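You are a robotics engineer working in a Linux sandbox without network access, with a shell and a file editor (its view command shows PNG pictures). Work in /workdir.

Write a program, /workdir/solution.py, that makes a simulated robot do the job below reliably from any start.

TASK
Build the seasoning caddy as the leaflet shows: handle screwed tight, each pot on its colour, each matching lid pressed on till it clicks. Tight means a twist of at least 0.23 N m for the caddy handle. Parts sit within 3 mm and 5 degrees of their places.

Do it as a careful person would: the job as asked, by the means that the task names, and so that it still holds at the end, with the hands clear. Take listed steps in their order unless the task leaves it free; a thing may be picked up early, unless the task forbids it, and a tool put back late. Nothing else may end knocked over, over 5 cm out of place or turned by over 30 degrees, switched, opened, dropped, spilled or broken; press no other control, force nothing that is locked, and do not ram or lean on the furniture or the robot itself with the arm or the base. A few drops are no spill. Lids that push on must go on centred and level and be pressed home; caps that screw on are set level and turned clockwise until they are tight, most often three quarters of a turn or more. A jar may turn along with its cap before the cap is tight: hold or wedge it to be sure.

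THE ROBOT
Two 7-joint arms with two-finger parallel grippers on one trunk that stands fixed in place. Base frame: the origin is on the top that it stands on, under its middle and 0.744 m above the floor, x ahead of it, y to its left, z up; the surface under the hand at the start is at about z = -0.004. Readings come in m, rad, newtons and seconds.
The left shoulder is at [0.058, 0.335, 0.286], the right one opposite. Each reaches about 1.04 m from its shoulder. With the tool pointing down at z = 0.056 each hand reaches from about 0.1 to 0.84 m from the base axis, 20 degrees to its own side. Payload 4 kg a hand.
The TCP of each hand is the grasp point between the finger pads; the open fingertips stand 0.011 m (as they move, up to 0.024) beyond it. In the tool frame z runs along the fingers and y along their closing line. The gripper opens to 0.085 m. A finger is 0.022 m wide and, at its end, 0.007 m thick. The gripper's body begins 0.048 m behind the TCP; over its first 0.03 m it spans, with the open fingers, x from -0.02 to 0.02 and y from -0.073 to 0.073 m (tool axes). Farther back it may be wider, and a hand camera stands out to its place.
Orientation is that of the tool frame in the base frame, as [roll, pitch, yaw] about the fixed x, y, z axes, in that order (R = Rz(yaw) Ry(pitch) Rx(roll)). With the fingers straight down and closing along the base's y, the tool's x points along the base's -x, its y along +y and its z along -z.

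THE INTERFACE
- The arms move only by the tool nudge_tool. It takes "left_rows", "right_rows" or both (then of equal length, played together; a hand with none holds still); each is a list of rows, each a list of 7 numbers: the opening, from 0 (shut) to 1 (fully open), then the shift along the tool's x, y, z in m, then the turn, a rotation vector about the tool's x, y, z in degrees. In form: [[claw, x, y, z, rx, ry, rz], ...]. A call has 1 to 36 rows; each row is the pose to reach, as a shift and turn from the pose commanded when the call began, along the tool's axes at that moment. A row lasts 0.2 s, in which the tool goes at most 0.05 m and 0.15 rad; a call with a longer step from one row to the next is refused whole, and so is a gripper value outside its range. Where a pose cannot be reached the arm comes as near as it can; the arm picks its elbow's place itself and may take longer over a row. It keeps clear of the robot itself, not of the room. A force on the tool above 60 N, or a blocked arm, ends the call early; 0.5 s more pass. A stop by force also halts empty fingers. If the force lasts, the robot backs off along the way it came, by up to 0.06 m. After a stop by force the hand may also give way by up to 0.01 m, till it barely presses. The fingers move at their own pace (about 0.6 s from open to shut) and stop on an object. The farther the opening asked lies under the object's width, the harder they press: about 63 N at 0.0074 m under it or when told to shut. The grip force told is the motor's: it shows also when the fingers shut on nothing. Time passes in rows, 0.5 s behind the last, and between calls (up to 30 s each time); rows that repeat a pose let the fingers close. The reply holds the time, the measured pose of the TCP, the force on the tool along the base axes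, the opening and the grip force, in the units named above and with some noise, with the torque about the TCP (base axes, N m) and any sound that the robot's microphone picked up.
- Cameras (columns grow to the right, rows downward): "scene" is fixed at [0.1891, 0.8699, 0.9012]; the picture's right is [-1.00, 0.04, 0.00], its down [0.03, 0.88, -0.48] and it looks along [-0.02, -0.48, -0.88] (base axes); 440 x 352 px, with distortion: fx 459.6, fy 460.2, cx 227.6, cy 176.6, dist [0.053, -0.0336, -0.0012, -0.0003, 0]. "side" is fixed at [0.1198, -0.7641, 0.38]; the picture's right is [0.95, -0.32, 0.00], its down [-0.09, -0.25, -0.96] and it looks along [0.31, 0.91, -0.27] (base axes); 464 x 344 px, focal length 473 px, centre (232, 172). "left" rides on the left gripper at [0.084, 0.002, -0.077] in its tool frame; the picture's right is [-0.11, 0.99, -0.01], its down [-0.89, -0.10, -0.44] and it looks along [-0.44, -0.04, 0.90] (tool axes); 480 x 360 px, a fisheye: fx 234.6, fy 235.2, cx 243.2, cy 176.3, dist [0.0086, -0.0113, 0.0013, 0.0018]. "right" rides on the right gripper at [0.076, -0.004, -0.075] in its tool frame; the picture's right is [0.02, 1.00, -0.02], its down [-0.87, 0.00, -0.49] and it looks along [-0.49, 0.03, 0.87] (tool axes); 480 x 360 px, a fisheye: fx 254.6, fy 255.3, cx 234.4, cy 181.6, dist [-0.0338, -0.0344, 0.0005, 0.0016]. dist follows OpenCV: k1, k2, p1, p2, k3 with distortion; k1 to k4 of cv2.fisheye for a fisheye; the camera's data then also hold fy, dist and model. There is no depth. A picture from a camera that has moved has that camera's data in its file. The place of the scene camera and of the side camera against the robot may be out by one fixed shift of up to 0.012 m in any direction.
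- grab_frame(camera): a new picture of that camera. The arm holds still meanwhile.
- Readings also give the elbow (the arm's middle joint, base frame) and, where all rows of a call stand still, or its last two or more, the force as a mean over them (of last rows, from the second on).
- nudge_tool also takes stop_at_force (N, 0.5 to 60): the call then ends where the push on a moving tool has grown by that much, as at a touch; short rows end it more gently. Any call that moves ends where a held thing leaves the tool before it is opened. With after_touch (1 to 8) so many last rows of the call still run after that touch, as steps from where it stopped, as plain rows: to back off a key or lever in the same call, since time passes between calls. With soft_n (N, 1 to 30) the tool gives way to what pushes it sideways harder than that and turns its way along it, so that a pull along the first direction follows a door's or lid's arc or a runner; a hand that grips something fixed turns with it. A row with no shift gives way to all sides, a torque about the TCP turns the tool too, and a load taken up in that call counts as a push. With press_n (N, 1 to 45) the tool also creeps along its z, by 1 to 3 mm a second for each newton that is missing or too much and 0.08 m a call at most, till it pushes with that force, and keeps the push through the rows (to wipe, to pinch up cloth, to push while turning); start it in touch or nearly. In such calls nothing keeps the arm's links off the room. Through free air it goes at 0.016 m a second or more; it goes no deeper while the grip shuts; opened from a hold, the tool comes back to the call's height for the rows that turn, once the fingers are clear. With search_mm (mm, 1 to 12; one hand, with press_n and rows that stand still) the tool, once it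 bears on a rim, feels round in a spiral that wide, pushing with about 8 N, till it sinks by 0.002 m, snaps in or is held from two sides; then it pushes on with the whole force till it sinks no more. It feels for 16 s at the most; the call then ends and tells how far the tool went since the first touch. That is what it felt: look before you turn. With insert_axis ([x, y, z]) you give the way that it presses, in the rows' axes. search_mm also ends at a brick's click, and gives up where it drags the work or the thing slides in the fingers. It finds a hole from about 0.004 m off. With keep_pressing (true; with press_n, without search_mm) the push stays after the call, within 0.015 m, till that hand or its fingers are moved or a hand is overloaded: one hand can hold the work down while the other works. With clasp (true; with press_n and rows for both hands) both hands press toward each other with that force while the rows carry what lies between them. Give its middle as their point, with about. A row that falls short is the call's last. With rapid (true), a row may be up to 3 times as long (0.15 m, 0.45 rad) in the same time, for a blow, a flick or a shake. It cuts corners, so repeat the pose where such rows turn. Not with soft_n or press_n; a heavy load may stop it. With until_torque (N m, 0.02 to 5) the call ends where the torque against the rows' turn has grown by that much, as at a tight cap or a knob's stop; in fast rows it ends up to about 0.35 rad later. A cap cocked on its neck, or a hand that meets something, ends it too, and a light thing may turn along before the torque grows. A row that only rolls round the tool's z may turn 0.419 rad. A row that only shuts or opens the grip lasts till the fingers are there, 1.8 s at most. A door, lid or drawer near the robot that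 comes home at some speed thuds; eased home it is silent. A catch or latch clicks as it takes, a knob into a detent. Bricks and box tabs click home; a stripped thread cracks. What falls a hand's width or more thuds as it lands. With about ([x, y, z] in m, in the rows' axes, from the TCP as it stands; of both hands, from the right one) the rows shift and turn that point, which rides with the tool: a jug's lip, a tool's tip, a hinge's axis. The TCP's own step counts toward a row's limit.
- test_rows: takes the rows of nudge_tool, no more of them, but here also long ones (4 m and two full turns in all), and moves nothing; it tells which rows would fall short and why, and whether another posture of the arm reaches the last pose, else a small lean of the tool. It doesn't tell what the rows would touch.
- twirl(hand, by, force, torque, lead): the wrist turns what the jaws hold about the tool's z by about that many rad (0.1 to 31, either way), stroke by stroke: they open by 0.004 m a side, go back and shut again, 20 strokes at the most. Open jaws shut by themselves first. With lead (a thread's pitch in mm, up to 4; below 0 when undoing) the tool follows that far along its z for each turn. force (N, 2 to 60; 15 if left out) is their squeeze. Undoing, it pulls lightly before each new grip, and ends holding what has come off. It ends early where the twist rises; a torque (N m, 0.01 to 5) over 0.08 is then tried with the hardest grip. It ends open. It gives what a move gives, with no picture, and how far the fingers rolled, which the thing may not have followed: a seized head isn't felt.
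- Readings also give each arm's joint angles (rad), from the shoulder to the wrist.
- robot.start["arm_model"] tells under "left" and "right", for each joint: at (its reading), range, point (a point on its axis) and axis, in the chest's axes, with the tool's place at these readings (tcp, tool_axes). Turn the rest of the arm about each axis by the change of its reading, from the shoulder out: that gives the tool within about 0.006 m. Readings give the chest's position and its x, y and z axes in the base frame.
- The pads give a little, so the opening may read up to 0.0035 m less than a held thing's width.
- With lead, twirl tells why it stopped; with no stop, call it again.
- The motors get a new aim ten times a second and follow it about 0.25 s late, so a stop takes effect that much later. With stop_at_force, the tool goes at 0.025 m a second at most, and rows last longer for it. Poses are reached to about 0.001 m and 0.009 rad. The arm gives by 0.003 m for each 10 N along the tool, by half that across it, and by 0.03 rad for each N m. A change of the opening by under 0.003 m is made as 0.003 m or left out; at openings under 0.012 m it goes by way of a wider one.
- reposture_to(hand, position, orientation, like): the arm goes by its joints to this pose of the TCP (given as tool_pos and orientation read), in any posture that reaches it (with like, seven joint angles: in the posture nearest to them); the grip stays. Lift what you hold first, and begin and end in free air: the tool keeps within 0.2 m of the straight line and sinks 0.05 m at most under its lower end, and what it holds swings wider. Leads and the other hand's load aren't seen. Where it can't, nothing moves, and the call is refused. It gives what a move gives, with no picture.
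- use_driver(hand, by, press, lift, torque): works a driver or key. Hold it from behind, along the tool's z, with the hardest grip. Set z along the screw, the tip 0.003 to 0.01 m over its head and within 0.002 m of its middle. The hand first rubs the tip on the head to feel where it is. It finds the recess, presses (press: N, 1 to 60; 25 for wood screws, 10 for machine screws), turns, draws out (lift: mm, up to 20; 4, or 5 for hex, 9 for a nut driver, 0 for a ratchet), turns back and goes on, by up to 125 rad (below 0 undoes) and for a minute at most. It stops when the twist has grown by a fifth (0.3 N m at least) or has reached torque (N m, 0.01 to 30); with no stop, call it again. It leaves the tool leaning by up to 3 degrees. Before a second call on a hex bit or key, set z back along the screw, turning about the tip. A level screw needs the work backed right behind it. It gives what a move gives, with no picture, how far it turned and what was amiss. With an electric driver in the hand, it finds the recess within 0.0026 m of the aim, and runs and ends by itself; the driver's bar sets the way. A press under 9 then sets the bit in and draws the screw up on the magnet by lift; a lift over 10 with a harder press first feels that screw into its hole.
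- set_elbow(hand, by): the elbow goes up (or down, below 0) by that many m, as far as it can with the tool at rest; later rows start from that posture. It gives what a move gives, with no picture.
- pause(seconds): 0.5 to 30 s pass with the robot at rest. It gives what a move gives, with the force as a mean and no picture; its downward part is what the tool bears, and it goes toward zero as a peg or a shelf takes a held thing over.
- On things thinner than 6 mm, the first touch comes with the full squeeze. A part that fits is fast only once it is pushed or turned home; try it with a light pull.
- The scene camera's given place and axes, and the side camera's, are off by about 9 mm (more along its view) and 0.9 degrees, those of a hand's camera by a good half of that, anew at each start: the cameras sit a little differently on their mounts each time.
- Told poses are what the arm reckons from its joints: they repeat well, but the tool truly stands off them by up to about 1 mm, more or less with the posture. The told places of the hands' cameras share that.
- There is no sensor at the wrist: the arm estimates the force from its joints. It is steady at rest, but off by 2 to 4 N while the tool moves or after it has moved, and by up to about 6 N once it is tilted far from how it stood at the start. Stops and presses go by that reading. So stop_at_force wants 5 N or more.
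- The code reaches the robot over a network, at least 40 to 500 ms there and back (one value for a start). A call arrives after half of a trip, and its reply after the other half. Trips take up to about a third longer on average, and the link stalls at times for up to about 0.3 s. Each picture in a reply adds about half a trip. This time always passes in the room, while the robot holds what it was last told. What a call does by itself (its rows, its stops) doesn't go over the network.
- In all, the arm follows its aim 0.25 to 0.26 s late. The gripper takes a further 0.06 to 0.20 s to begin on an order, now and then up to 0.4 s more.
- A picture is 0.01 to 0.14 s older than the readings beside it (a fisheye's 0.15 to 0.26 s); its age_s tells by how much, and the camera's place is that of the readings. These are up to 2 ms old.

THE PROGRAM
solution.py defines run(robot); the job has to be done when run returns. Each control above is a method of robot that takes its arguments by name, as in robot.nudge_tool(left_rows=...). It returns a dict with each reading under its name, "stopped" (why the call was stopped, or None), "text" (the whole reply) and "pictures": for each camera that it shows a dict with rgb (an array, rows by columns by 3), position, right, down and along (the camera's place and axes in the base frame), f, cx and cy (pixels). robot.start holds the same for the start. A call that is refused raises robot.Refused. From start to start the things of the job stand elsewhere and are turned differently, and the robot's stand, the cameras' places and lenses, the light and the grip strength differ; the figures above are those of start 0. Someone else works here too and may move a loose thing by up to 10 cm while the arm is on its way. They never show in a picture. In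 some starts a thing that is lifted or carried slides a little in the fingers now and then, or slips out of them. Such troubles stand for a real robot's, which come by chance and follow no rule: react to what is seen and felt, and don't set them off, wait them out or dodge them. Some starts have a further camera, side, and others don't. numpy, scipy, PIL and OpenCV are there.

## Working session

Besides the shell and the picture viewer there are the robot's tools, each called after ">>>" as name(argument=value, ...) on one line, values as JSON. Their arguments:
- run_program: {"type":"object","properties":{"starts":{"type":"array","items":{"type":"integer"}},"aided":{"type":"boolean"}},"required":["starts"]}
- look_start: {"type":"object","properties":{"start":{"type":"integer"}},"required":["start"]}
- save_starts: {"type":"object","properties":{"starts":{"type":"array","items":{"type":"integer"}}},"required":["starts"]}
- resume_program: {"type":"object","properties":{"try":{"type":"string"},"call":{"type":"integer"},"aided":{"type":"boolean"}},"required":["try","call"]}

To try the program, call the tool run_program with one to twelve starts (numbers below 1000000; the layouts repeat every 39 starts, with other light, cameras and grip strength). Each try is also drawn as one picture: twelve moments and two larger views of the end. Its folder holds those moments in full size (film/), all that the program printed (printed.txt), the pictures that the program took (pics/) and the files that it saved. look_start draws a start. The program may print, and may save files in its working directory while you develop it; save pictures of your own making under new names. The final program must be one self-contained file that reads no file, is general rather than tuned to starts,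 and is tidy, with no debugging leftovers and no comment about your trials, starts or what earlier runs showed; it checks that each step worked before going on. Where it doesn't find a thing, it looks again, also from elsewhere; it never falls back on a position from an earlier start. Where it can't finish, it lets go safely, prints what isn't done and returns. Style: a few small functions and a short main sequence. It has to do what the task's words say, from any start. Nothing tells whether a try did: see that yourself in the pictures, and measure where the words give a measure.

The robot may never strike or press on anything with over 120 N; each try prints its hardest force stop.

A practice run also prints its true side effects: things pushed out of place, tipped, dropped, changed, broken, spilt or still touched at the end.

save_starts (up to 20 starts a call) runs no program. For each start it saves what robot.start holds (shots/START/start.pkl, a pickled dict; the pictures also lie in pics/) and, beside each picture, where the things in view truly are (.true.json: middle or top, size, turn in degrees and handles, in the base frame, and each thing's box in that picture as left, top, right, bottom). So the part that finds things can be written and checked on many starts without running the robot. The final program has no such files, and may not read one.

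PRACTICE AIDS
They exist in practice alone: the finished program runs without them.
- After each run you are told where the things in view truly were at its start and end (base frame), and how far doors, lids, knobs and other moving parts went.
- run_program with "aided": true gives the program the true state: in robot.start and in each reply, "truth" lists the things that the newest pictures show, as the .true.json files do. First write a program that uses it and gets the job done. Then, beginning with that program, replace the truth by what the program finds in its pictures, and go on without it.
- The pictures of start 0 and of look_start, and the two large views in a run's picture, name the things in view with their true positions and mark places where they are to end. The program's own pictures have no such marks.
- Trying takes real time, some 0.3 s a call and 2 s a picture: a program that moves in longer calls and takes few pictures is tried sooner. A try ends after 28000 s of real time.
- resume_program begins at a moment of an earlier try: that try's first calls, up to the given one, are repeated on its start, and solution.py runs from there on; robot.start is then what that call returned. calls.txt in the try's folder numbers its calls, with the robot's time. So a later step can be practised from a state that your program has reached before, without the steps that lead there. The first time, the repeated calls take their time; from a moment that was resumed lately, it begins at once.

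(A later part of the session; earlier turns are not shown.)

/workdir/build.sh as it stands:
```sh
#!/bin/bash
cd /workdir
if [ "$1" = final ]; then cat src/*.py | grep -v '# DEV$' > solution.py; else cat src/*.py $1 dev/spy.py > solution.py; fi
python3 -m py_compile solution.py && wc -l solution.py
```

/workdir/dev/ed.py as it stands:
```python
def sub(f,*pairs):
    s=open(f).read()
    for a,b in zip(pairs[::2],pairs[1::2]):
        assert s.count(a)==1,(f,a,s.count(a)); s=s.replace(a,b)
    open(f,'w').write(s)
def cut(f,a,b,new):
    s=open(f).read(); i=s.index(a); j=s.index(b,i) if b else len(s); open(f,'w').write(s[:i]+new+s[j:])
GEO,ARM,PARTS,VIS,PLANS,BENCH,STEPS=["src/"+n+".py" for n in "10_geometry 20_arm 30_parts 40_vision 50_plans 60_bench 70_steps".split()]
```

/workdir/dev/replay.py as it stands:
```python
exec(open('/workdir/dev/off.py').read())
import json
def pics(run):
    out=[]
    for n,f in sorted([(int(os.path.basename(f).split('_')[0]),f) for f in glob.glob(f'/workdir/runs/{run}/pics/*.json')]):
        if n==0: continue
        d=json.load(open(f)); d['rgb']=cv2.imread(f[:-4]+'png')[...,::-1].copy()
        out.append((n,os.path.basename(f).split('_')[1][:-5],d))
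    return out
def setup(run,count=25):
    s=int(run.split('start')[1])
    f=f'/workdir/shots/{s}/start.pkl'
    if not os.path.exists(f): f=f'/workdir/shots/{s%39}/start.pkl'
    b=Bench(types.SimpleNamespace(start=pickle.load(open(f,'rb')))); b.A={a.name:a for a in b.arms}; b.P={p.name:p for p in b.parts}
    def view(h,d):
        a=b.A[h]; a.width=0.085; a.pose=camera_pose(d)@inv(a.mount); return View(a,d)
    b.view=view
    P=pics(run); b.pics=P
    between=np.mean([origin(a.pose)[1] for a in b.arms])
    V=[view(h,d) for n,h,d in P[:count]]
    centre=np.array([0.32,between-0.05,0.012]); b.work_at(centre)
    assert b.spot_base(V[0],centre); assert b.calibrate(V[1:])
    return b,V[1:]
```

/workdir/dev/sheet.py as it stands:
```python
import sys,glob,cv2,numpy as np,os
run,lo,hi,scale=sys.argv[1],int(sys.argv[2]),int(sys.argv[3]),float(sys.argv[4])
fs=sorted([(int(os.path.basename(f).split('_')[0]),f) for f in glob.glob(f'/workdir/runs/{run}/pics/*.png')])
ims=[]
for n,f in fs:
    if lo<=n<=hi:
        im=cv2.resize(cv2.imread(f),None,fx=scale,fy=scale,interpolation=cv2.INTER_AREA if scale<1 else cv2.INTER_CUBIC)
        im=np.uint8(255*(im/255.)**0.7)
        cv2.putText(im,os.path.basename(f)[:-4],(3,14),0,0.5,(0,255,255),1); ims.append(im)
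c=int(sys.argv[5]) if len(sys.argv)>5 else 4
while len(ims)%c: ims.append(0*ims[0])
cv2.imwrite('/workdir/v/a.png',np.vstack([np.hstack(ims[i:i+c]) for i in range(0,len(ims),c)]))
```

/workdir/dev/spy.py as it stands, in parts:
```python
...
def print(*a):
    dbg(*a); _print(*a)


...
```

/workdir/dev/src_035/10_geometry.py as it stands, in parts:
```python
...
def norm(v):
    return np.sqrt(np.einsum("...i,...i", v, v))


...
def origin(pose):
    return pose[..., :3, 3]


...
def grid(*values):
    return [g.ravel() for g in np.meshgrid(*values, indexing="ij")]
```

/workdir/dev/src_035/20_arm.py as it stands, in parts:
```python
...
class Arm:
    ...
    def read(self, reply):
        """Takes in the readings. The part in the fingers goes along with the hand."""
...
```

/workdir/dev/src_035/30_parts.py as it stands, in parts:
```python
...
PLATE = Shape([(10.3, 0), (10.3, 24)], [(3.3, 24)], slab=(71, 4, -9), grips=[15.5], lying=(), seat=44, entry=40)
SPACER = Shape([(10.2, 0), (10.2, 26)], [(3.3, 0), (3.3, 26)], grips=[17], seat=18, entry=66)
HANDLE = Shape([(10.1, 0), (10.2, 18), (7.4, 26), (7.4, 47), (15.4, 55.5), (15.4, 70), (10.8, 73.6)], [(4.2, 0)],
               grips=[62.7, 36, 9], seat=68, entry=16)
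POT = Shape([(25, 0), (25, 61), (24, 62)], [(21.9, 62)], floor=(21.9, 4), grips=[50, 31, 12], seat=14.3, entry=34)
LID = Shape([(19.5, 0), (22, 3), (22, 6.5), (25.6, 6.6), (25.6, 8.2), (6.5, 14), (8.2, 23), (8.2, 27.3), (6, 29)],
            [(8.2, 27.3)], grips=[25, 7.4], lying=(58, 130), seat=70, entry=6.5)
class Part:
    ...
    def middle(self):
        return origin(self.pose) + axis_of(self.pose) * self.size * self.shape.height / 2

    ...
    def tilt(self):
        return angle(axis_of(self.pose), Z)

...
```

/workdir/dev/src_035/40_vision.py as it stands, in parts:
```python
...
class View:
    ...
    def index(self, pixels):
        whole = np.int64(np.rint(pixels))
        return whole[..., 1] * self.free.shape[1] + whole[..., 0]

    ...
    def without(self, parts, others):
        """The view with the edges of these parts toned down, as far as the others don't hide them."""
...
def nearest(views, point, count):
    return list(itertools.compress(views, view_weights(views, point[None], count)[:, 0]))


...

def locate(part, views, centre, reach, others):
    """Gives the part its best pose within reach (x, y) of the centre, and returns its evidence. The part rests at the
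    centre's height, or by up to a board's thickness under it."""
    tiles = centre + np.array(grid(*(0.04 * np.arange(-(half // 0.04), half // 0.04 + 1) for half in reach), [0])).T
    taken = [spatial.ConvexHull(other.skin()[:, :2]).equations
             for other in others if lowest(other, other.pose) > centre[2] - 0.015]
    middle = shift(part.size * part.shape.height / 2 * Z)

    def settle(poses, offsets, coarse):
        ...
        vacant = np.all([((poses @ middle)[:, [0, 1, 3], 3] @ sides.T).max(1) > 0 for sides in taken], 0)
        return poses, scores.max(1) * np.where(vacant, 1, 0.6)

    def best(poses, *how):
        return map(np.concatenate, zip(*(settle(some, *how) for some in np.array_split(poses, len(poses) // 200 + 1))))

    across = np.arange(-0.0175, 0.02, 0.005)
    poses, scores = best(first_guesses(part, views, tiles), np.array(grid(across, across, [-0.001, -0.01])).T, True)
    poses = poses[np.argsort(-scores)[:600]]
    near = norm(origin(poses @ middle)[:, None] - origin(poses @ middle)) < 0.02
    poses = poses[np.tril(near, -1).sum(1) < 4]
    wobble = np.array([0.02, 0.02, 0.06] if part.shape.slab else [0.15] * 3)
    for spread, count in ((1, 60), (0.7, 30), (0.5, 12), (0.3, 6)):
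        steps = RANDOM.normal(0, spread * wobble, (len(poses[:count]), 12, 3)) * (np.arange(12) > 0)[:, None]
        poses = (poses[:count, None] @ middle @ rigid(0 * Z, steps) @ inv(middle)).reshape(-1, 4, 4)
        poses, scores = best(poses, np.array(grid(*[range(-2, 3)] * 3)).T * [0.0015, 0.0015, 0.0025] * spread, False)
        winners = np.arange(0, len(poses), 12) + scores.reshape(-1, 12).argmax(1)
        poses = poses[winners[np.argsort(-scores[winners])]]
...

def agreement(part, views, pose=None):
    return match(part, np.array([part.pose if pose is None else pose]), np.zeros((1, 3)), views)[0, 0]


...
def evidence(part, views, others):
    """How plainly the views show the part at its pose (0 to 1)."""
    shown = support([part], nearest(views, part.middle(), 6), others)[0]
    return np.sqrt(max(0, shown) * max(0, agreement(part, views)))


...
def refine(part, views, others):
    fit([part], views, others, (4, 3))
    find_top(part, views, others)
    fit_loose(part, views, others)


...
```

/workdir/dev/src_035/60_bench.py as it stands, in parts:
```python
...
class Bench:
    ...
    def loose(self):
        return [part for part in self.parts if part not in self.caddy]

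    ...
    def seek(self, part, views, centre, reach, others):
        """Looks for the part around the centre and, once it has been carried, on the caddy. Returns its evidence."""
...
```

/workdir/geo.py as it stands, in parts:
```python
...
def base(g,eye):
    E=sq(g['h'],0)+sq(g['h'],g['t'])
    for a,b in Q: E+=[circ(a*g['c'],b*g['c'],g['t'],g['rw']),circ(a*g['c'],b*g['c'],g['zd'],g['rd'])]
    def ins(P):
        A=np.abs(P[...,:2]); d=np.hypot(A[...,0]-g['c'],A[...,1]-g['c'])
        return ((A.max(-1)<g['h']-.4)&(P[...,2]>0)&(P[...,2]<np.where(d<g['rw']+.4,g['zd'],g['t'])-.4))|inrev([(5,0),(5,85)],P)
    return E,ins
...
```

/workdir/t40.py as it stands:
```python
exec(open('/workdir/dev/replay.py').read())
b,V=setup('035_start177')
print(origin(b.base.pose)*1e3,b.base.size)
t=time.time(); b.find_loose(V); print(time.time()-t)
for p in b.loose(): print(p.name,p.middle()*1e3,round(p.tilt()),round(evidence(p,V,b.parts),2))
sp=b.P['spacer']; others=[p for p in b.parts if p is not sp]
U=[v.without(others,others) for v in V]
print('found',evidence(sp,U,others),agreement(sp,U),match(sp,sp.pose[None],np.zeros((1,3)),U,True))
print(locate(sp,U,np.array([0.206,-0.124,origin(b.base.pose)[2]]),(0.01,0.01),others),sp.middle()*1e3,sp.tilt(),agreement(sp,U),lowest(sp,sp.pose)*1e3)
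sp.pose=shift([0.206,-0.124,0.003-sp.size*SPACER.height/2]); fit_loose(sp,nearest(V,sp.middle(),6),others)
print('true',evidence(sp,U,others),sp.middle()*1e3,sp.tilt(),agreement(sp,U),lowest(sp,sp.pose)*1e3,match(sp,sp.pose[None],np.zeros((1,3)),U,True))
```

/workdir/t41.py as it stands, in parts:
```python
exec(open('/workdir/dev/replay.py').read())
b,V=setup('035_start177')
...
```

```bash
cd /workdir && cat > t42.py <<'E'
exec(open('/workdir/dev/replay.py').read())
import inspect
src=open('src/40_vision.py').read(); old=src[src.index('def locate'):src.index('def agreement')]
def variant(w):
    return old.replace("    poses = poses[np.argsort(-scores)[:600]]\n",f"""    likely = np.argsort(-scores)[:1200]
    poses, finer = best(poses[likely], np.array(grid(*[range(-1, 2)] * 3)).T * [0.0017, 0.0017, 0.0025], False)
    poses = poses[np.argsort(-finer - {w} * scores[likely])[:600]]
""")
runs=sorted(glob.glob('runs/035_*')+glob.glob('runs/032_*')+glob.glob('runs/025_*')+glob.glob('runs/023_*'),reverse=True)[int(sys.argv[1])::2]
for r in runs:
    try: b,V=setup(r[5:])
    except AssertionError: print(r,'skip',flush=True); continue
    known,U=list(b.caddy),[v.without(b.caddy,b.caddy) for v in V]
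    order=[PLATE,LID,POT,HANDLE,SPACER]
    for p in sorted(b.loose(),key=lambda p:order.index(p.shape)):
        res=[]
        for code in (old,variant(0),variant(0.5)):
            exec(code); b.seek(p,U,origin(b.base.pose),(0.28,0.52),known)
            refine(p,nearest(V,p.middle(),6),known); res.append((evidence(p,U,known),p.pose,p.middle(),p.tilt()))
        top=max(res,key=lambda x:x[0]); p.pose=top[1]
        if max(norm(x[2]-top[2]) for x in res)>0.003 or max(abs(x[3]-top[3]) for x in res)>20:
            print(r,p.name,[(round(x[0],2),round(norm(x[2]-top[2])*1e3),round(x[3])) for x in res],flush=True)
        known.append(p); U=[v.without([p],known) for v in U]
    print('.',end='',flush=True)
E
ls shots | sort -n | tr '\n' ' '; (python3 t42.py 0 > v/o0.txt 2>&1 & python3 t42.py 1 > v/o1.txt 2>&1; wait); cat v/o0.txt v/o1.txt | sed 's/np.float64//g'
```

```text
0 1 2 3 4 5 6 7 8 9 10 11 12 13 14 15 16 17 18 19 20 21 22 23 24 25 26 27 28 29 30 31 32 33 34 35 36 37 38 39 60 177 
Still running in the background as job /tmp/bash_jobs.1000/fb7c043d64bd (pid 12300).
```

```bash
cd /workdir; cat /tmp/bash_jobs.1000/fb7c043d64bd/rc 2>/dev/null; pgrep -fa t42; cat v/o0.txt; echo; cat v/o1.txt | sed 's/np.float64//g'; cmp solution.py dev/final_035.py
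```

```text
0
....runs/035_start177 spacer [(np.float64(0.42), 11, 92), (np.float64(0.51), 0, 0), (np.float64(0.52), 0, 0)]
.....runs/032_start167 skip
........runs/023_start111 spacer [(np.float64(0.41), 31, 58), (np.float64(0.42), 0, 0), (np.float64(0.41), 0, 0)]
..runs/023_start107 handle [(np.float64(0.4), 3, 87), (np.float64(0.42), 0, 87), (np.float64(0.34), 5, 85)]
.
...runs/035_start178 skip
.......runs/025_start162 spacer [((0.53), 5, 21), ((0.57), 0, 0), ((0.57), 0, 0)]
.......runs/023_start110 skip
.
```

```bash
cd /workdir && python3 - <<'E'
exec(open('dev/ed.py').read())
sub(VIS,'''    poses = poses[np.argsort(-scores)[:600]]
''','''    close_by = np.array(grid(*[range(-1, 2)] * 3)).T * [0.0017, 0.0017, 0.0025]
    poses, scores = best(poses[np.argsort(-scores)[:1200]], close_by, False)
    poses = poses[np.argsort(-scores)[:600]]
''')
E
python3 t40.py | head -4; ./build.sh final; awk 'length>120' solution.py; grep -n "DEV\|dbg\|note(\|open(" solution.py; python3 -c "import solution"; diff solution.py dev/final_035.py; cp solution.py dev/final_036.py
```

```text
[ 319.23 -155.88    2.08] 0.0009443789529332138
19.867579460144043
spacer [ 205.98 -123.46    4.2 ] 0 0.52
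plate [ 416.95 -433.25   13.6 ] 0 0.96
1483 solution.py
649,650d648
<     close_by = np.array(grid(*[range(-1, 2)] * 3)).T * [0.0017, 0.0017, 0.0025]
<     poses, scores = best(poses[np.argsort(-scores)[:1200]], close_by, False)
```

>>> run_program(starts=[186,187,188,189,190,191,192,193,194,216])

```text
start 186: the program ran to its end; ended at 1772 s after 855 calls; force stops 0; side effects: none; picture: runs/037_start186/film.png
truly, at the start (base frame, m): caddy base middle [0.305, -0.271, 0.049], turned -99.0 degrees; wooden spacer middle [0.187, -0.153, 0.009], turned 158.0 degrees; four hole plate middle [0.373, -0.51, 0.018], turned 6.0 degrees; green seasoning pot middle [0.432, 0.052, 0.038], turned -8.0 degrees; white seasoning pot middle [0.328, 0.118, 0.027], turned -29.0 degrees; yellow seasoning pot middle [0.232, -0.063, 0.038], turned -65.0 degrees; red seasoning pot middle [0.429, -0.072, 0.038], turned -79.0 degrees; caddy handle middle [0.231, -0.506, 0.02], turned -164.0 degrees; green pot lid middle [0.438, -0.172, 0.021], turned 131.0 degrees; white pot lid middle [0.178, -0.407, 0.015], turned 112.0 degrees; yellow pot lid middle [0.354, -0.153, 0.021], turned 106.0 degrees; red pot lid middle [0.237, -0.61, 0.015], turned 66.0 degrees; caddy leaflet middle [0.584, -0.679, 0.135], turned -93.0 degrees; bamboo board middle [0.326, -0.263, 0.0], turned -90.0 degrees
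truly, at the end (base frame, m): caddy base middle [0.306, -0.273, 0.049], turned -98.0 degrees; wooden spacer middle [0.306, -0.273, 0.038], turned 137.0 degrees; four hole plate middle [0.306, -0.272, 0.064], turned 81.0 degrees; green seasoning pot middle [0.276, -0.23, 0.052], turned -132.0 degrees; white seasoning pot middle [0.263, -0.303, 0.052], turned 131.0 degrees; yellow seasoning pot middle [0.338, -0.315, 0.052], turned -158.0 degrees; red seasoning pot middle [0.349, -0.242, 0.052], turned 41.0 degrees; caddy handle middle [0.306, -0.273, 0.115], turned -79.0 degrees; green pot lid middle [0.276, -0.23, 0.094], turned 130.0 degrees; white pot lid middle [0.263, -0.303, 0.094], turned 62.0 degrees; yellow pot lid middle [0.338, -0.315, 0.094], turned -2.0 degrees; red pot lid middle [0.349, -0.242, 0.094], turned 132.0 degrees; bamboo board middle [0.328, -0.262, 0.0], turned -90.0 degrees; yellow t-shirt middle [0.301, 0.306, 0.027], its own corners (two of the hem, then the upper outer ends) [[0.305, 0.227, -0.003], [0.297, 0.299, -0.004], [0.4, 0.354, -0.004], [0.224, 0.252, -0.004]], the middle of its top edge [0.324, 0.389, 0.0], 21% lying open
The green pot: the fingers missed it.
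The caddy is built.

start 187: the program ran to its end; ended at 1924 s after 951 calls; force stops 0; side effects: none; picture: runs/037_start187/film.png
truly, at the start (base frame, m): caddy base middle [0.321, 0.129, 0.042], turned -95.0 degrees; wooden spacer middle [0.228, -0.043, 0.001], turned -85.0 degrees; four hole plate middle [0.422, -0.114, 0.013], turned 2.0 degrees; red seasoning pot middle [0.211, 0.019, 0.021], turned -164.0 degrees; white seasoning pot middle [0.451, 0.294, 0.032], turned -102.0 degrees; yellow seasoning pot middle [0.41, 0.408, 0.032], turned 38.0 degrees; green seasoning pot middle [0.443, 0.18, 0.032], turned -105.0 degrees; caddy handle middle [0.25, -0.117, 0.01], turned 179.0 degrees; red pot lid middle [0.474, 0.087, 0.016], turned -165.0 degrees; white pot lid middle [0.187, 0.249, 0.006], turned -17.0 degrees; yellow pot lid middle [0.293, -0.212, 0.016], turned 7.0 degrees; green pot lid middle [0.316, 0.345, 0.016], turned 129.0 degrees; bamboo board middle [0.36, 0.124, -0.003], turned -85.0 degrees; yellow t-shirt middle [0.283, 0.688, 0.023], its own corners (two of the hem, then the upper outer ends) [[0.295, 0.61, -0.007], [0.28, 0.681, -0.007], [0.377, 0.745, -0.007], [0.211, 0.627, -0.007]], the middle of its top edge [0.299, 0.773, -0.003], 21% lying open
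truly, at the end (base frame, m): caddy base middle [0.325, 0.133, 0.042], turned -98.0 degrees; wooden spacer middle [0.325, 0.132, 0.032], turned -76.0 degrees; four hole plate middle [0.325, 0.132, 0.056], turned -98.0 degrees; red seasoning pot middle [0.296, 0.171, 0.045], turned 3.0 degrees; white seasoning pot middle [0.286, 0.104, 0.045], turned -13.0 degrees; yellow seasoning pot middle [0.355, 0.095, 0.045], turned -19.0 degrees; green seasoning pot middle [0.365, 0.162, 0.045], turned 77.0 degrees; caddy handle middle [0.325, 0.133, 0.103], turned -101.0 degrees; red pot lid middle [0.296, 0.171, 0.083], turned 102.0 degrees; white pot lid middle [0.286, 0.104, 0.083], turned -117.0 degrees; yellow pot lid middle [0.355, 0.095, 0.083], turned 100.0 degrees; green pot lid middle [0.365, 0.162, 0.083], turned -62.0 degrees; bamboo board middle [0.362, 0.127, -0.003], turned -85.0 degrees; tea towel middle [0.372, -0.459, 0.012], its own corners [[0.399, -0.373, 0.002], [0.484, -0.495, -0.001], [0.352, -0.488, 0.04], [0.303, -0.359, -0.008]], 27% lying open
The plate: the fingers missed it.
The caddy is built.

start 188: the program ran to its end; ended at 1662 s after 799 calls; force stops 0; side effects: none; picture: runs/037_start188/film.png
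truly, at the start (base frame, m): caddy base middle [0.308, -0.295, 0.045], turned -89.0 degrees; wooden spacer middle [0.179, -0.273, 0.007], turned -179.0 degrees; four hole plate middle [0.393, -0.526, 0.016], turned 97.0 degrees; red seasoning pot middle [0.167, -0.213, 0.024], turned 92.0 degrees; white seasoning pot middle [0.437, -0.197, 0.034], turned -61.0 degrees; yellow seasoning pot middle [0.419, 0.005, 0.034], turned 102.0 degrees; green seasoning pot middle [0.423, -0.101, 0.034], turned 35.0 degrees; caddy handle middle [0.223, -0.419, 0.018], turned 95.0 degrees; red pot lid middle [0.464, -0.384, 0.019], turned -36.0 degrees; white pot lid middle [0.283, 0.013, 0.019], turned -161.0 degrees; yellow pot lid middle [0.281, -0.129, 0.019], turned 94.0 degrees; green pot lid middle [0.222, -0.566, 0.019], turned -78.0 degrees; caddy leaflet middle [0.619, -0.701, 0.132], turned -84.0 degrees; bamboo board middle [0.332, -0.295, 0.0], turned -86.0 degrees; yellow t-shirt middle [0.265, 0.27, 0.026], its own corners (two of the hem, then the upper outer ends) [[0.275, 0.192, -0.004], [0.262, 0.263, -0.004], [0.36, 0.326, -0.004], [0.192, 0.211, -0.004]], the middle of its top edge [0.282, 0.355, -0.001], 21% lying open
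truly, at the end (base frame, m): caddy base middle [0.303, -0.297, 0.045], turned -87.0 degrees; wooden spacer middle [0.304, -0.297, 0.034], turned -143.0 degrees; four hole plate middle [0.303, -0.297, 0.058], turned -177.0 degrees; red seasoning pot middle [0.269, -0.266, 0.047], turned 129.0 degrees; white seasoning pot middle [0.271, -0.333, 0.047], turned -35.0 degrees; yellow seasoning pot middle [0.339, -0.329, 0.047], turned 122.0 degrees; green seasoning pot middle [0.336, -0.263, 0.047], turned -49.0 degrees; caddy handle middle [0.303, -0.297, 0.103], turned -169.0 degrees; red pot lid middle [0.269, -0.266, 0.085], turned -82.0 degrees; white pot lid middle [0.271, -0.333, 0.085], turned -48.0 degrees; yellow pot lid middle [0.339, -0.329, 0.085], turned -100.0 degrees; green pot lid middle [0.336, -0.263, 0.085], turned 55.0 degrees; bamboo board middle [0.334, -0.295, 0.0], turned -86.0 degrees
The caddy is built.

start 189: the program ran to its end; ended at 2029 s after 938 calls; force stops 0; side effects: none; picture: runs/037_start189/film.png
truly, at the start (base frame, m): caddy base middle [0.246, -0.212, 0.054], turned -105.0 degrees; wooden spacer middle [0.128, -0.393, 0.013], turned -67.0 degrees; four hole plate middle [0.333, -0.5, 0.023], turned 87.0 degrees; yellow seasoning pot middle [0.259, 0.14, 0.032], turned -126.0 degrees; white seasoning pot middle [0.414, -0.014, 0.042], turned 64.0 degrees; red seasoning pot middle [0.208, 0.02, 0.042], turned -153.0 degrees; green seasoning pot middle [0.146, 0.135, 0.037], turned 91.0 degrees; caddy handle middle [0.111, -0.455, 0.014], turned 128.0 degrees; yellow pot lid middle [0.426, -0.148, 0.022], turned -44.0 degrees; white pot lid middle [0.12, 0.017, 0.015], turned 24.0 degrees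; red pot lid middle [0.392, -0.275, 0.026], turned 75.0 degrees; green pot lid middle [0.164, -0.604, 0.015], turned -54.0 degrees; bamboo board middle [0.284, -0.229, 0.005], turned -91.0 degrees; yellow t-shirt middle [0.263, 0.339, 0.032], its own corners (two of the hem, then the upper outer ends) [[0.267, 0.26, 0.001], [0.259, 0.332, 0.001], [0.363, 0.387, 0.001], [0.186, 0.285, 0.001]], the middle of its top edge [0.287, 0.422, 0.005], 21% lying open
truly, at the end (base frame, m): caddy base middle [0.246, -0.219, 0.054], turned -101.0 degrees; wooden spacer middle [0.246, -0.22, 0.042], turned 64.0 degrees; four hole plate middle [0.245, -0.219, 0.068], turned 168.0 degrees; yellow seasoning pot middle [0.217, -0.177, 0.057], turned 61.0 degrees; white seasoning pot middle [0.201, -0.249, 0.057], turned -132.0 degrees; red seasoning pot middle [0.274, -0.262, 0.057], turned 170.0 degrees; green seasoning pot middle [0.289, -0.191, 0.057], turned 178.0 degrees; caddy handle middle [0.246, -0.219, 0.118], turned -133.0 degrees; yellow pot lid middle [0.217, -0.177, 0.097], turned -126.0 degrees; white pot lid middle [0.201, -0.249, 0.097], turned 40.0 degrees; red pot lid middle [0.274, -0.262, 0.097], turned 79.0 degrees; green pot lid middle [0.289, -0.191, 0.097], turned 95.0 degrees; bamboo board middle [0.285, -0.232, 0.005], turned -91.0 degrees; yellow t-shirt middle [0.263, 0.339, 0.032], its own corners (two of the hem, then the upper outer ends) [[0.267, 0.26, 0.001], [0.259, 0.332, 0.001], [0.363, 0.387, 0.001], [0.186, 0.285, 0.001]], the middle of its top edge [0.287, 0.422, 0.005], 21% lying open; showcase leaflet middle [0.546, 0.739, 0.423], turned -91.0 degrees
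The red pot: it has been moved.
The caddy is built.

start 190: the program ran to its end; ended at 1852 s after 903 calls; force stops 0; side effects: none; picture: runs/037_start190/film.png
truly, at the start (base frame, m): caddy base middle [0.245, 0.048, 0.051], turned -94.0 degrees; wooden spacer middle [0.084, -0.174, 0.01], turned -97.0 degrees; four hole plate middle [0.261, -0.324, 0.018], turned 172.0 degrees; yellow seasoning pot middle [0.249, 0.402, 0.029], turned 85.0 degrees; white seasoning pot middle [0.393, 0.12, 0.039], turned -47.0 degrees; green seasoning pot middle [0.393, 0.274, 0.039], turned 114.0 degrees; red seasoning pot middle [0.118, 0.05, 0.029], turned 15.0 degrees; caddy handle middle [0.119, -0.06, 0.015], turned 151.0 degrees; yellow pot lid middle [0.13, -0.255, 0.022], turned -93.0 degrees; white pot lid middle [0.236, 0.295, 0.022], turned 13.0 degrees; green pot lid middle [0.226, 0.175, 0.022], turned -129.0 degrees; red pot lid middle [0.256, -0.167, 0.022], turned -18.0 degrees; bamboo board middle [0.28, 0.025, 0.002], turned -96.0 degrees; yellow t-shirt middle [0.312, 0.593, 0.028], its own corners (two of the hem, then the upper outer ends) [[0.308, 0.514, -0.002], [0.307, 0.586, -0.002], [0.415, 0.631, -0.003], [0.23, 0.546, -0.003]], the middle of its top edge [0.343, 0.674, 0.001], 21% lying open
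truly, at the end (base frame, m): caddy base middle [0.244, 0.047, 0.051], turned -92.0 degrees; wooden spacer middle [0.244, 0.047, 0.039], turned 80.0 degrees; four hole plate middle [0.244, 0.047, 0.065], turned -93.0 degrees; yellow seasoning pot middle [0.209, 0.086, 0.054], turned -112.0 degrees; white seasoning pot middle [0.206, 0.011, 0.054], turned -137.0 degrees; green seasoning pot middle [0.279, 0.01, 0.054], turned 72.0 degrees; red seasoning pot middle [0.282, 0.082, 0.054], turned 47.0 degrees; caddy handle middle [0.244, 0.047, 0.116], turned -20.0 degrees; yellow pot lid middle [0.209, 0.086, 0.095], turned 43.0 degrees; white pot lid middle [0.206, 0.011, 0.095], turned -111.0 degrees; green pot lid middle [0.279, 0.01, 0.095], turned 109.0 degrees; red pot lid middle [0.282, 0.082, 0.095], turned 118.0 degrees; bamboo board middle [0.281, 0.026, 0.002], turned -96.0 degrees; caddy leaflet middle [0.496, -0.407, 0.123], turned -93.0 degrees; tea towel middle [0.182, -0.55, 0.017], its own corners [[0.225, -0.472, 0.007], [0.286, -0.607, 0.004], [0.157, -0.575, 0.045], [0.133, -0.439, -0.003]], 27% lying open
The caddy is built.

start 191: the program ran to its end; ended at 1848 s after 880 calls; force stops 0; side effects: none; picture: runs/037_start191/film.png
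truly, at the start (base frame, m): caddy base middle [0.312, -0.246, 0.054], turned -97.0 degrees; wooden spacer middle [0.172, -0.224, 0.013], turned -62.0 degrees; four hole plate middle [0.377, -0.543, 0.022], turned -84.0 degrees; red seasoning pot middle [0.185, -0.304, 0.032], turned 124.0 degrees; white seasoning pot middle [0.323, 0.069, 0.043], turned 150.0 degrees; yellow seasoning pot middle [0.431, -0.038, 0.043], turned -15.0 degrees; green seasoning pot middle [0.44, -0.117, 0.043], turned 78.0 degrees; caddy handle middle [0.166, -0.428, 0.014], turned -130.0 degrees; red pot lid middle [0.171, -0.545, 0.014], turned -13.0 degrees; white pot lid middle [0.184, -0.066, 0.016], turned 66.0 degrees; yellow pot lid middle [0.406, 0.063, 0.025], turned 48.0 degrees; green pot lid middle [0.462, -0.369, 0.025], turned -31.0 degrees; caddy leaflet middle [0.612, -0.669, 0.139], turned -87.0 degrees; bamboo board middle [0.344, -0.256, 0.004], turned -87.0 degrees; tea towel middle [0.323, -0.833, 0.02], its own corners [[0.354, -0.748, 0.01], [0.434, -0.873, 0.007], [0.302, -0.861, 0.047], [0.258, -0.731, 0.0]], 27% lying open
truly, at the end (base frame, m): caddy base middle [0.315, -0.246, 0.054], turned -100.0 degrees; four hole plate middle [0.316, -0.246, 0.069], turned 80.0 degrees; red seasoning pot middle [0.285, -0.203, 0.057], turned -128.0 degrees; white seasoning pot middle [0.271, -0.277, 0.057], turned 45.0 degrees; yellow seasoning pot middle [0.347, -0.289, 0.057], turned 77.0 degrees; green seasoning pot middle [0.361, -0.216, 0.057], turned -179.0 degrees; caddy handle middle [0.315, -0.246, 0.121], turned 86.0 degrees; red pot lid middle [0.285, -0.203, 0.099], turned 171.0 degrees; white pot lid middle [0.271, -0.277, 0.099], turned 97.0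 degrees; yellow pot lid middle [0.347, -0.289, 0.099], turned 88.0 degrees; green pot lid middle [0.361, -0.216, 0.099], turned -108.0 degrees; bamboo board middle [0.345, -0.256, 0.004], turned -87.0 degrees; yellow t-shirt middle [0.277, 0.317, 0.031], its own corners (two of the hem, then the upper outer ends) [[0.285, 0.238, 0.001], [0.273, 0.309, 0.0], [0.373, 0.37, 0.0], [0.203, 0.258, 0.0]], the middle of its top edge [0.295, 0.401, 0.004], 21% lying open
The caddy is built.

start 192: the program ran to its end; ended at 1838 s after 850 calls; force stops 0; side effects: none; picture: runs/037_start192/film.png
truly, at the start (base frame, m): caddy base middle [0.322, 0.3, 0.045], turned -76.0 degrees; wooden spacer middle [0.236, 0.157, 0.017], turned 121.0 degrees; four hole plate middle [0.388, 0.074, 0.016], turned 9.0 degrees; yellow seasoning pot middle [0.398, 0.629, 0.034], turned 19.0 degrees; white seasoning pot middle [0.289, 0.665, 0.023], turned -38.0 degrees; red seasoning pot middle [0.23, 0.518, 0.034], turned 127.0 degrees; green seasoning pot middle [0.208, 0.625, 0.034], turned -11.0 degrees; caddy handle middle [0.128, 0.152, 0.007], turned -79.0 degrees; yellow pot lid middle [0.435, 0.49, 0.018], turned 51.0 degrees; white pot lid middle [0.166, 0.533, 0.007], turned 16.0 degrees; red pot lid middle [0.481, 0.221, 0.014], turned 93.0 degrees; green pot lid middle [0.355, 0.181, 0.018], turned 5.0 degrees; yellow t-shirt middle [0.291, 0.869, 0.025], its own corners (two of the hem, then the upper outer ends) [[0.299, 0.79, -0.005], [0.288, 0.861, -0.005], [0.388, 0.921, -0.006], [0.217, 0.811, -0.006]], the middle of its top edge [0.311, 0.953, -0.002], 21% lying open; caddy leaflet middle [0.621, -0.135, 0.135], turned -88.0 degrees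; tea towel middle [0.324, -0.281, 0.014], its own corners [[0.355, -0.197, 0.004], [0.434, -0.323, 0.001], [0.303, -0.309, 0.041], [0.26, -0.178, -0.006]], 27% lying open; bamboo board middle [0.336, 0.311, -0.001], turned -87.0 degrees
truly, at the end (base frame, m): caddy base middle [0.32, 0.299, 0.045], turned -75.0 degrees; wooden spacer middle [0.32, 0.299, 0.034], turned 107.0 degrees; four hole plate middle [0.32, 0.299, 0.058], turned 14.0 degrees; yellow seasoning pot middle [0.277, 0.325, 0.048], turned 97.0 degrees; white seasoning pot middle [0.294, 0.256, 0.048], turned -119.0 degrees; red seasoning pot middle [0.362, 0.272, 0.048], turned 119.0 degrees; green seasoning pot middle [0.345, 0.341, 0.048], turned -41.0 degrees; caddy handle middle [0.32, 0.299, 0.106], turned 103.0 degrees; yellow pot lid middle [0.277, 0.325, 0.086], turned 22.0 degrees; white pot lid middle [0.294, 0.256, 0.086], turned 18.0 degrees; red pot lid middle [0.362, 0.272, 0.086], turned -17.0 degrees; green pot lid middle [0.345, 0.341, 0.086], turned 132.0 degrees; bamboo board middle [0.337, 0.31, -0.001], turned -87.0 degrees; tea towel middle [0.324, -0.281, 0.014], its own corners [[0.355, -0.197, 0.004], [0.434, -0.323, 0.001], [0.303, -0.309, 0.041], [0.26, -0.178, -0.006]], 27% lying open
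The caddy is built.

start 193: the program ran to its end; ended at 2185 s after 950 calls; force stops 0; side effects: none; picture: runs/037_start193/film.png
truly, at the start (base frame, m): caddy base middle [0.286, -0.289, 0.049], turned -84.0 degrees; wooden spacer middle [0.187, -0.509, 0.007], turned 83.0 degrees; four hole plate middle [0.395, -0.525, 0.017], turned -175.0 degrees; red seasoning pot middle [0.251, 0.033, 0.037], turned 31.0 degrees; white seasoning pot middle [0.17, -0.073, 0.037], turned -152.0 degrees; green seasoning pot middle [0.314, -0.157, 0.037], turned -176.0 degrees; yellow seasoning pot middle [0.477, -0.274, 0.032], turned -46.0 degrees; caddy handle middle [0.26, -0.473, 0.019], turned -152.0 degrees; red pot lid middle [0.253, -0.663, 0.009], turned -27.0 degrees; white pot lid middle [0.13, -0.182, 0.009], turned 169.0 degrees; green pot lid middle [0.353, -0.409, 0.019], turned -25.0 degrees; yellow pot lid middle [0.349, 0.082, 0.009], turned -103.0 degrees; caddy leaflet middle [0.627, -0.703, 0.116], turned -77.0 degrees; bamboo board middle [0.32, -0.285, -0.002], turned -84.0 degrees
truly, at the end (base frame, m): caddy base middle [0.274, -0.303, 0.049], turned -92.0 degrees; wooden spacer middle [0.274, -0.303, 0.037], turned 119.0 degrees; four hole plate middle [0.274, -0.303, 0.064], turned 178.0 degrees; red seasoning pot middle [0.237, -0.262, 0.052], turned 114.0 degrees; white seasoning pot middle [0.232, -0.34, 0.052], turned 49.0 degrees; green seasoning pot middle [0.31, -0.342, 0.052], turned 84.0 degrees; yellow seasoning pot middle [0.314, -0.265, 0.052], turned -143.0 degrees; caddy handle middle [0.274, -0.303, 0.117], turned -85.0 degrees; red pot lid middle [0.237, -0.262, 0.095], turned -2.0 degrees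; white pot lid middle [0.232, -0.34, 0.095], turned 11.0 degrees; green pot lid middle [0.31, -0.342, 0.095], turned 6.0 degrees; yellow pot lid middle [0.314, -0.265, 0.095], turned 57.0 degrees; bamboo board middle [0.322, -0.285, -0.002], turned -84.0 degrees; showcase leaflet middle [0.456, 0.709, 0.406], turned -84.0 degrees; yellow t-shirt middle [0.227, 0.276, 0.025], its own corners (two of the hem, then the upper outer ends) [[0.24, 0.198, -0.005], [0.224, 0.269, -0.005], [0.319, 0.336, -0.006], [0.157, 0.213, -0.006]], the middle of its top edge [0.24, 0.362, -0.002], 21% lying open
The yellow lid: the fingers missed it.
The caddy is built.

start 194: the program ran to its end; ended at 1939 s after 942 calls; force stops 0; side effects: none; picture: runs/037_start194/film.png
truly, at the start (base frame, m): caddy base middle [0.325, -0.282, 0.048], turned -90.0 degrees; wooden spacer middle [0.259, -0.461, 0.016], turned 100.0 degrees; four hole plate middle [0.413, -0.635, 0.013], turned 109.0 degrees; yellow seasoning pot middle [0.321, 0.039, 0.036], turned -26.0 degrees; white seasoning pot middle [0.429, -0.011, 0.036], turned 101.0 degrees; red seasoning pot middle [0.187, -0.041, 0.025], turned -94.0 degrees; green seasoning pot middle [0.458, -0.096, 0.036], turned 46.0 degrees; caddy handle middle [0.21, -0.386, 0.013], turned 121.0 degrees; yellow pot lid middle [0.477, -0.244, 0.018], turned 145.0 degrees; white pot lid middle [0.197, -0.114, 0.007], turned 17.0 degrees; red pot lid middle [0.204, -0.559, 0.009], turned -157.0 degrees; green pot lid middle [0.506, -0.431, 0.013], turned 54.0 degrees; yellow t-shirt middle [0.324, 0.286, 0.024], its own corners (two of the hem, then the upper outer ends) [[0.33, 0.207, -0.007], [0.32, 0.279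, -0.007], [0.422, 0.336, -0.007], [0.248, 0.23, -0.007]], the middle of its top edge [0.346, 0.37, -0.003], 21% lying open; bamboo board middle [0.358, -0.282, -0.003], turned -90.0 degrees; caddy leaflet middle [0.626, -0.704, 0.12], turned -87.0 degrees
truly, at the end (base frame, m): caddy base middle [0.322, -0.283, 0.048], turned -90.0 degrees; wooden spacer middle [0.323, -0.283, 0.036], turned 155.0 degrees; four hole plate middle [0.322, -0.282, 0.063], turned -90.0 degrees; yellow seasoning pot middle [0.283, -0.244, 0.051], turned -149.0 degrees; white seasoning pot middle [0.284, -0.32, 0.051], turned 179.0 degrees; red seasoning pot middle [0.362, -0.322, 0.051], turned 135.0 degrees; green seasoning pot middle [0.361, -0.244, 0.051], turned -10.0 degrees; caddy handle middle [0.322, -0.283, 0.116], turned -22.0 degrees; yellow pot lid middle [0.283, -0.244, 0.094], turned -112.0 degrees; white pot lid middle [0.284, -0.32, 0.094], turned 40.0 degrees; red pot lid middle [0.362, -0.322, 0.094], turned -55.0 degrees; green pot lid middle [0.361, -0.244, 0.094], turned -56.0 degrees; bamboo board middle [0.359, -0.282, -0.003], turned -90.0 degrees; yellow t-shirt middle [0.324, 0.286, 0.024], its own corners (two of the hem, then the upper outer ends) [[0.33, 0.207, -0.007], [0.32, 0.279, -0.007], [0.422, 0.336, -0.007], [0.248, 0.23, -0.007]], the middle of its top edge [0.346, 0.37, -0.003], 21% lying open
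The green pot: it slipped out of the fingers.
The yellow pot: it slipped out of the fingers.
The caddy is built.

start 216: the program ran to its end; ended at 2954 s after 1297 calls; force stops 0; side effects: none; picture: runs/037_start216/film.png
truly, at the start (base frame, m): caddy base middle [0.319, -0.157, 0.041], turned -87.0 degrees; wooden spacer middle [0.206, -0.124, 0.003], turned 31.0 degrees; four hole plate middle [0.416, -0.433, 0.013], turned 170.0 degrees; red seasoning pot middle [0.205, 0.045, 0.025], turned 80.0 degrees; white seasoning pot middle [0.42, 0.155, 0.031], turned 163.0 degrees; yellow seasoning pot middle [0.404, 0.035, 0.031], turned 126.0 degrees; green seasoning pot middle [0.292, 0.19, 0.02], turned 27.0 degrees; caddy handle middle [0.198, -0.416, 0.004], turned -119.0 degrees; red pot lid middle [0.269, -0.481, 0.015], turned 28.0 degrees; white pot lid middle [0.403, -0.291, 0.015], turned -57.0 degrees; yellow pot lid middle [0.485, -0.041, 0.015], turned 3.0 degrees; green pot lid middle [0.339, 0.065, 0.015], turned -12.0 degrees; bamboo board middle [0.363, -0.166, -0.004], turned -89.0 degrees; caddy leaflet middle [0.631, -0.59, 0.125], turned -86.0 degrees; yellow t-shirt middle [0.322, 0.401, 0.022], its own corners (two of the hem, then the upper outer ends) [[0.329, 0.322, -0.008], [0.318, 0.394, -0.008], [0.42, 0.452, -0.009], [0.247, 0.345, -0.009]], the middle of its top edge [0.343, 0.485, -0.005], 21% lying open
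truly, at the end (base frame, m): caddy base middle [0.321, -0.155, 0.041], turned -85.0 degrees; wooden spacer middle [0.321, -0.155, 0.031], turned -157.0 degrees; four hole plate middle [0.321, -0.155, 0.054], turned 95.0 degrees; red seasoning pot middle [0.284, -0.124, 0.044], turned 54.0 degrees; white seasoning pot middle [0.289, -0.193, 0.044], turned 70.0 degrees; yellow seasoning pot middle [0.359, -0.187, 0.044], turned -146.0 degrees; green seasoning pot middle [0.352, -0.119, 0.044], turned -49.0 degrees; caddy handle middle [0.321, -0.155, 0.101], turned -29.0 degrees; red pot lid middle [0.284, -0.124, 0.081], turned 19.0 degrees; white pot lid middle [0.289, -0.193, 0.081], turned -138.0 degrees; yellow pot lid middle [0.359, -0.187, 0.081], turned 39.0 degrees; green pot lid middle [0.352, -0.119, 0.081], turned -51.0 degrees; bamboo board middle [0.364, -0.165, -0.004], turned -89.0 degrees; yellow t-shirt middle [0.322, 0.401, 0.022], its own corners (two of the hem, then the upper outer ends) [[0.329, 0.322, -0.008], [0.318, 0.394, -0.008], [0.42, 0.452, -0.009], [0.247, 0.345, -0.009]], the middle of its top edge [0.343, 0.485, -0.005], 21% lying open
The white lid: it slipped out of the fingers.
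The white lid: the fingers missed it.
The white lid: the fingers missed it.
The white lid: it is not where it was.
The caddy is built.
```

```bash
cd /workdir && cmp solution.py dev/final_036.py && cmp solution.py runs/037_start216/solution.py && python3 - <<'E'
import glob,os
for r in ('191','216'):
    print(r,sorted(int(os.path.basename(f).split('_')[0]) for f in glob.glob(f'runs/037_start{r}/pics/*.png'))[28:(42 if r=='191' else None)])
E
python3 dev/sheet.py 037_start191 150 215 0.7 4; cp v/a.png v/b.png
```

```text
191 [141, 148, 153, 160, 171, 176, 189, 194, 201, 206, 212, 218, 224, 235]
216 [173, 181, 188, 193, 203, 208, 221, 226, 236, 241, 247, 256, 264, 273, 278, 292, 299, 306, 311, 318, 327, 332, 343, 348, 355, 360, 366, 377, 381, 394, 399, 406, 413, 461, 469, 514, 521, 529, 534, 539, 548, 552, 563, 570, 577, 585, 592, 601, 605, 616, 621, 627, 632, 638, 648, 652, 663, 668, 677, 683, 690, 701, 705, 715, 720, 732, 737, 743, 748, 754, 759, 764, 771, 780, 785, 790, 798, 802, 815, 823, 830, 835, 840, 849, 853, 866, 871, 876, 881, 886, 894, 898, 911, 916, 923, 928, 933, 952, 957, 963, 969, 974, 984, 989, 994, 1003, 1008, 1014, 1019, 1024, 1027, 1030, 1033, 1037, 1040, 1044, 1048, 1056, 1061, 1068, 1073, 1077, 1080, 1083, 1087, 1091, 1094, 1098, 1101, 1105, 1110, 1117, 1122, 1127, 1132, 1138, 1143, 1150, 1155, 1161, 1166, 1170, 1173, 1178, 1181, 1185, 1188, 1193, 1198, 1205, 1211, 1217, 1222, 1227, 1232, 1237, 1240, 1245, 1248, 1252, 1255, 1261, 1267, 1277, 1282, 1290, 1300, 1304, 1316, 1321, 1327, 1332, 1337, 1346, 1351, 1365, 1370]
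```

View /workdir/v/b.png

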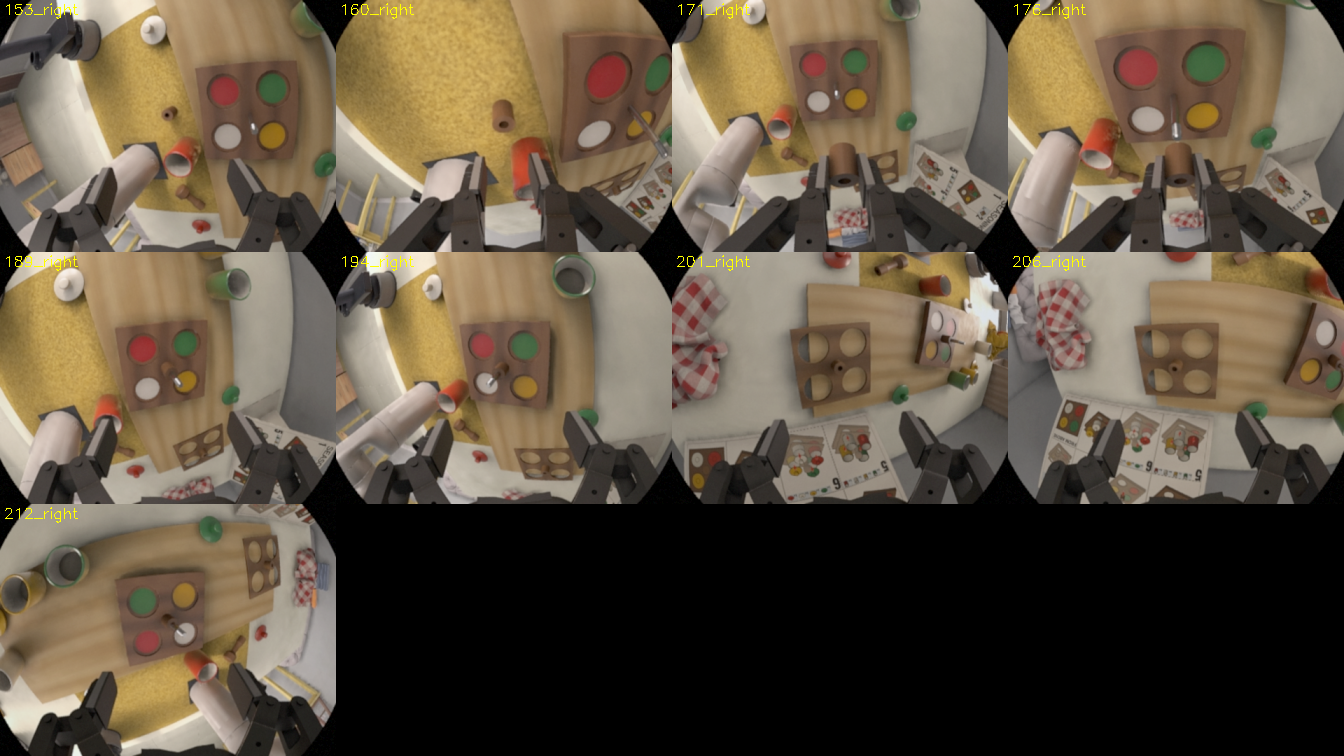

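View /workdir/runs/037_start216/film.png

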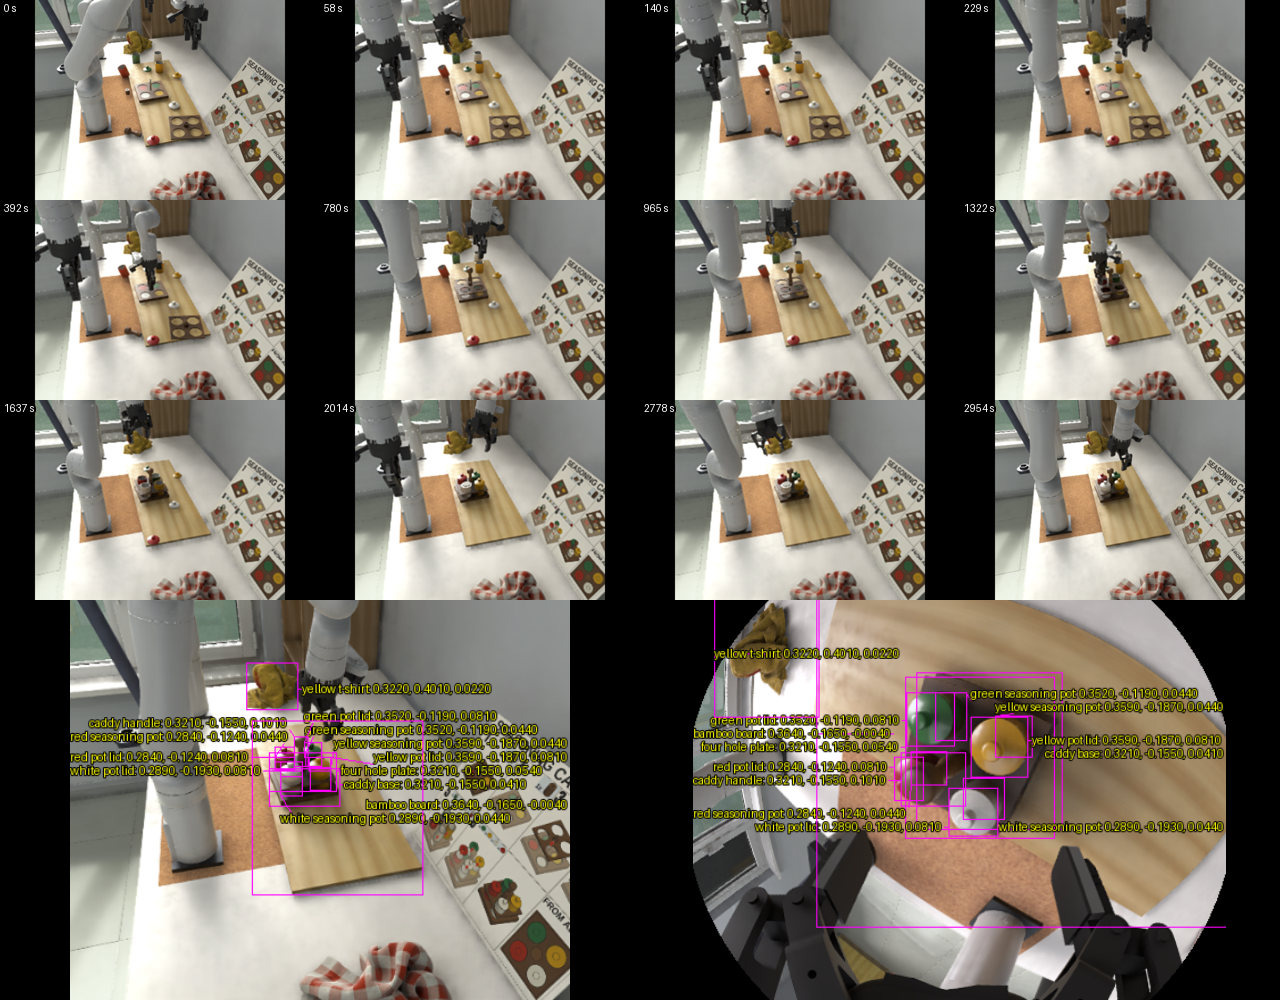

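```bash
cd /workdir && python3 - <<'E'
import cv2,glob,numpy as np
ims=[]
for n in (923,933,952,957,963,974,984,994,1110,1277,1300,1321):
    f=glob.glob(f'runs/037_start216/pics/{n:03d}_*.png')[0]
    im=cv2.resize(cv2.imread(f),None,fx=.75,fy=.75,interpolation=cv2.INTER_AREA); cv2.putText(im,str(n),(3,14),0,0.5,(0,255,255),1); ims.append(im)
cv2.imwrite('v/a.png',np.vstack([np.hstack(ims[i:i+4]) for i in (0,4,8)]))
E
cmp solution.py dev/final_036.py && echo same; grep -n "^import\|^from" solution.py; grep -nc "DEV\|dbg\|open(\|truth" solution.py
```

```text
same
2:import collections
3:import contextlib
4:import copy
5:import itertools
6:import re
8:import cv2
9:import numpy as np
10:from scipy import ndimage, spatial
11:from scipy.spatial.transform import Rotation
0
```

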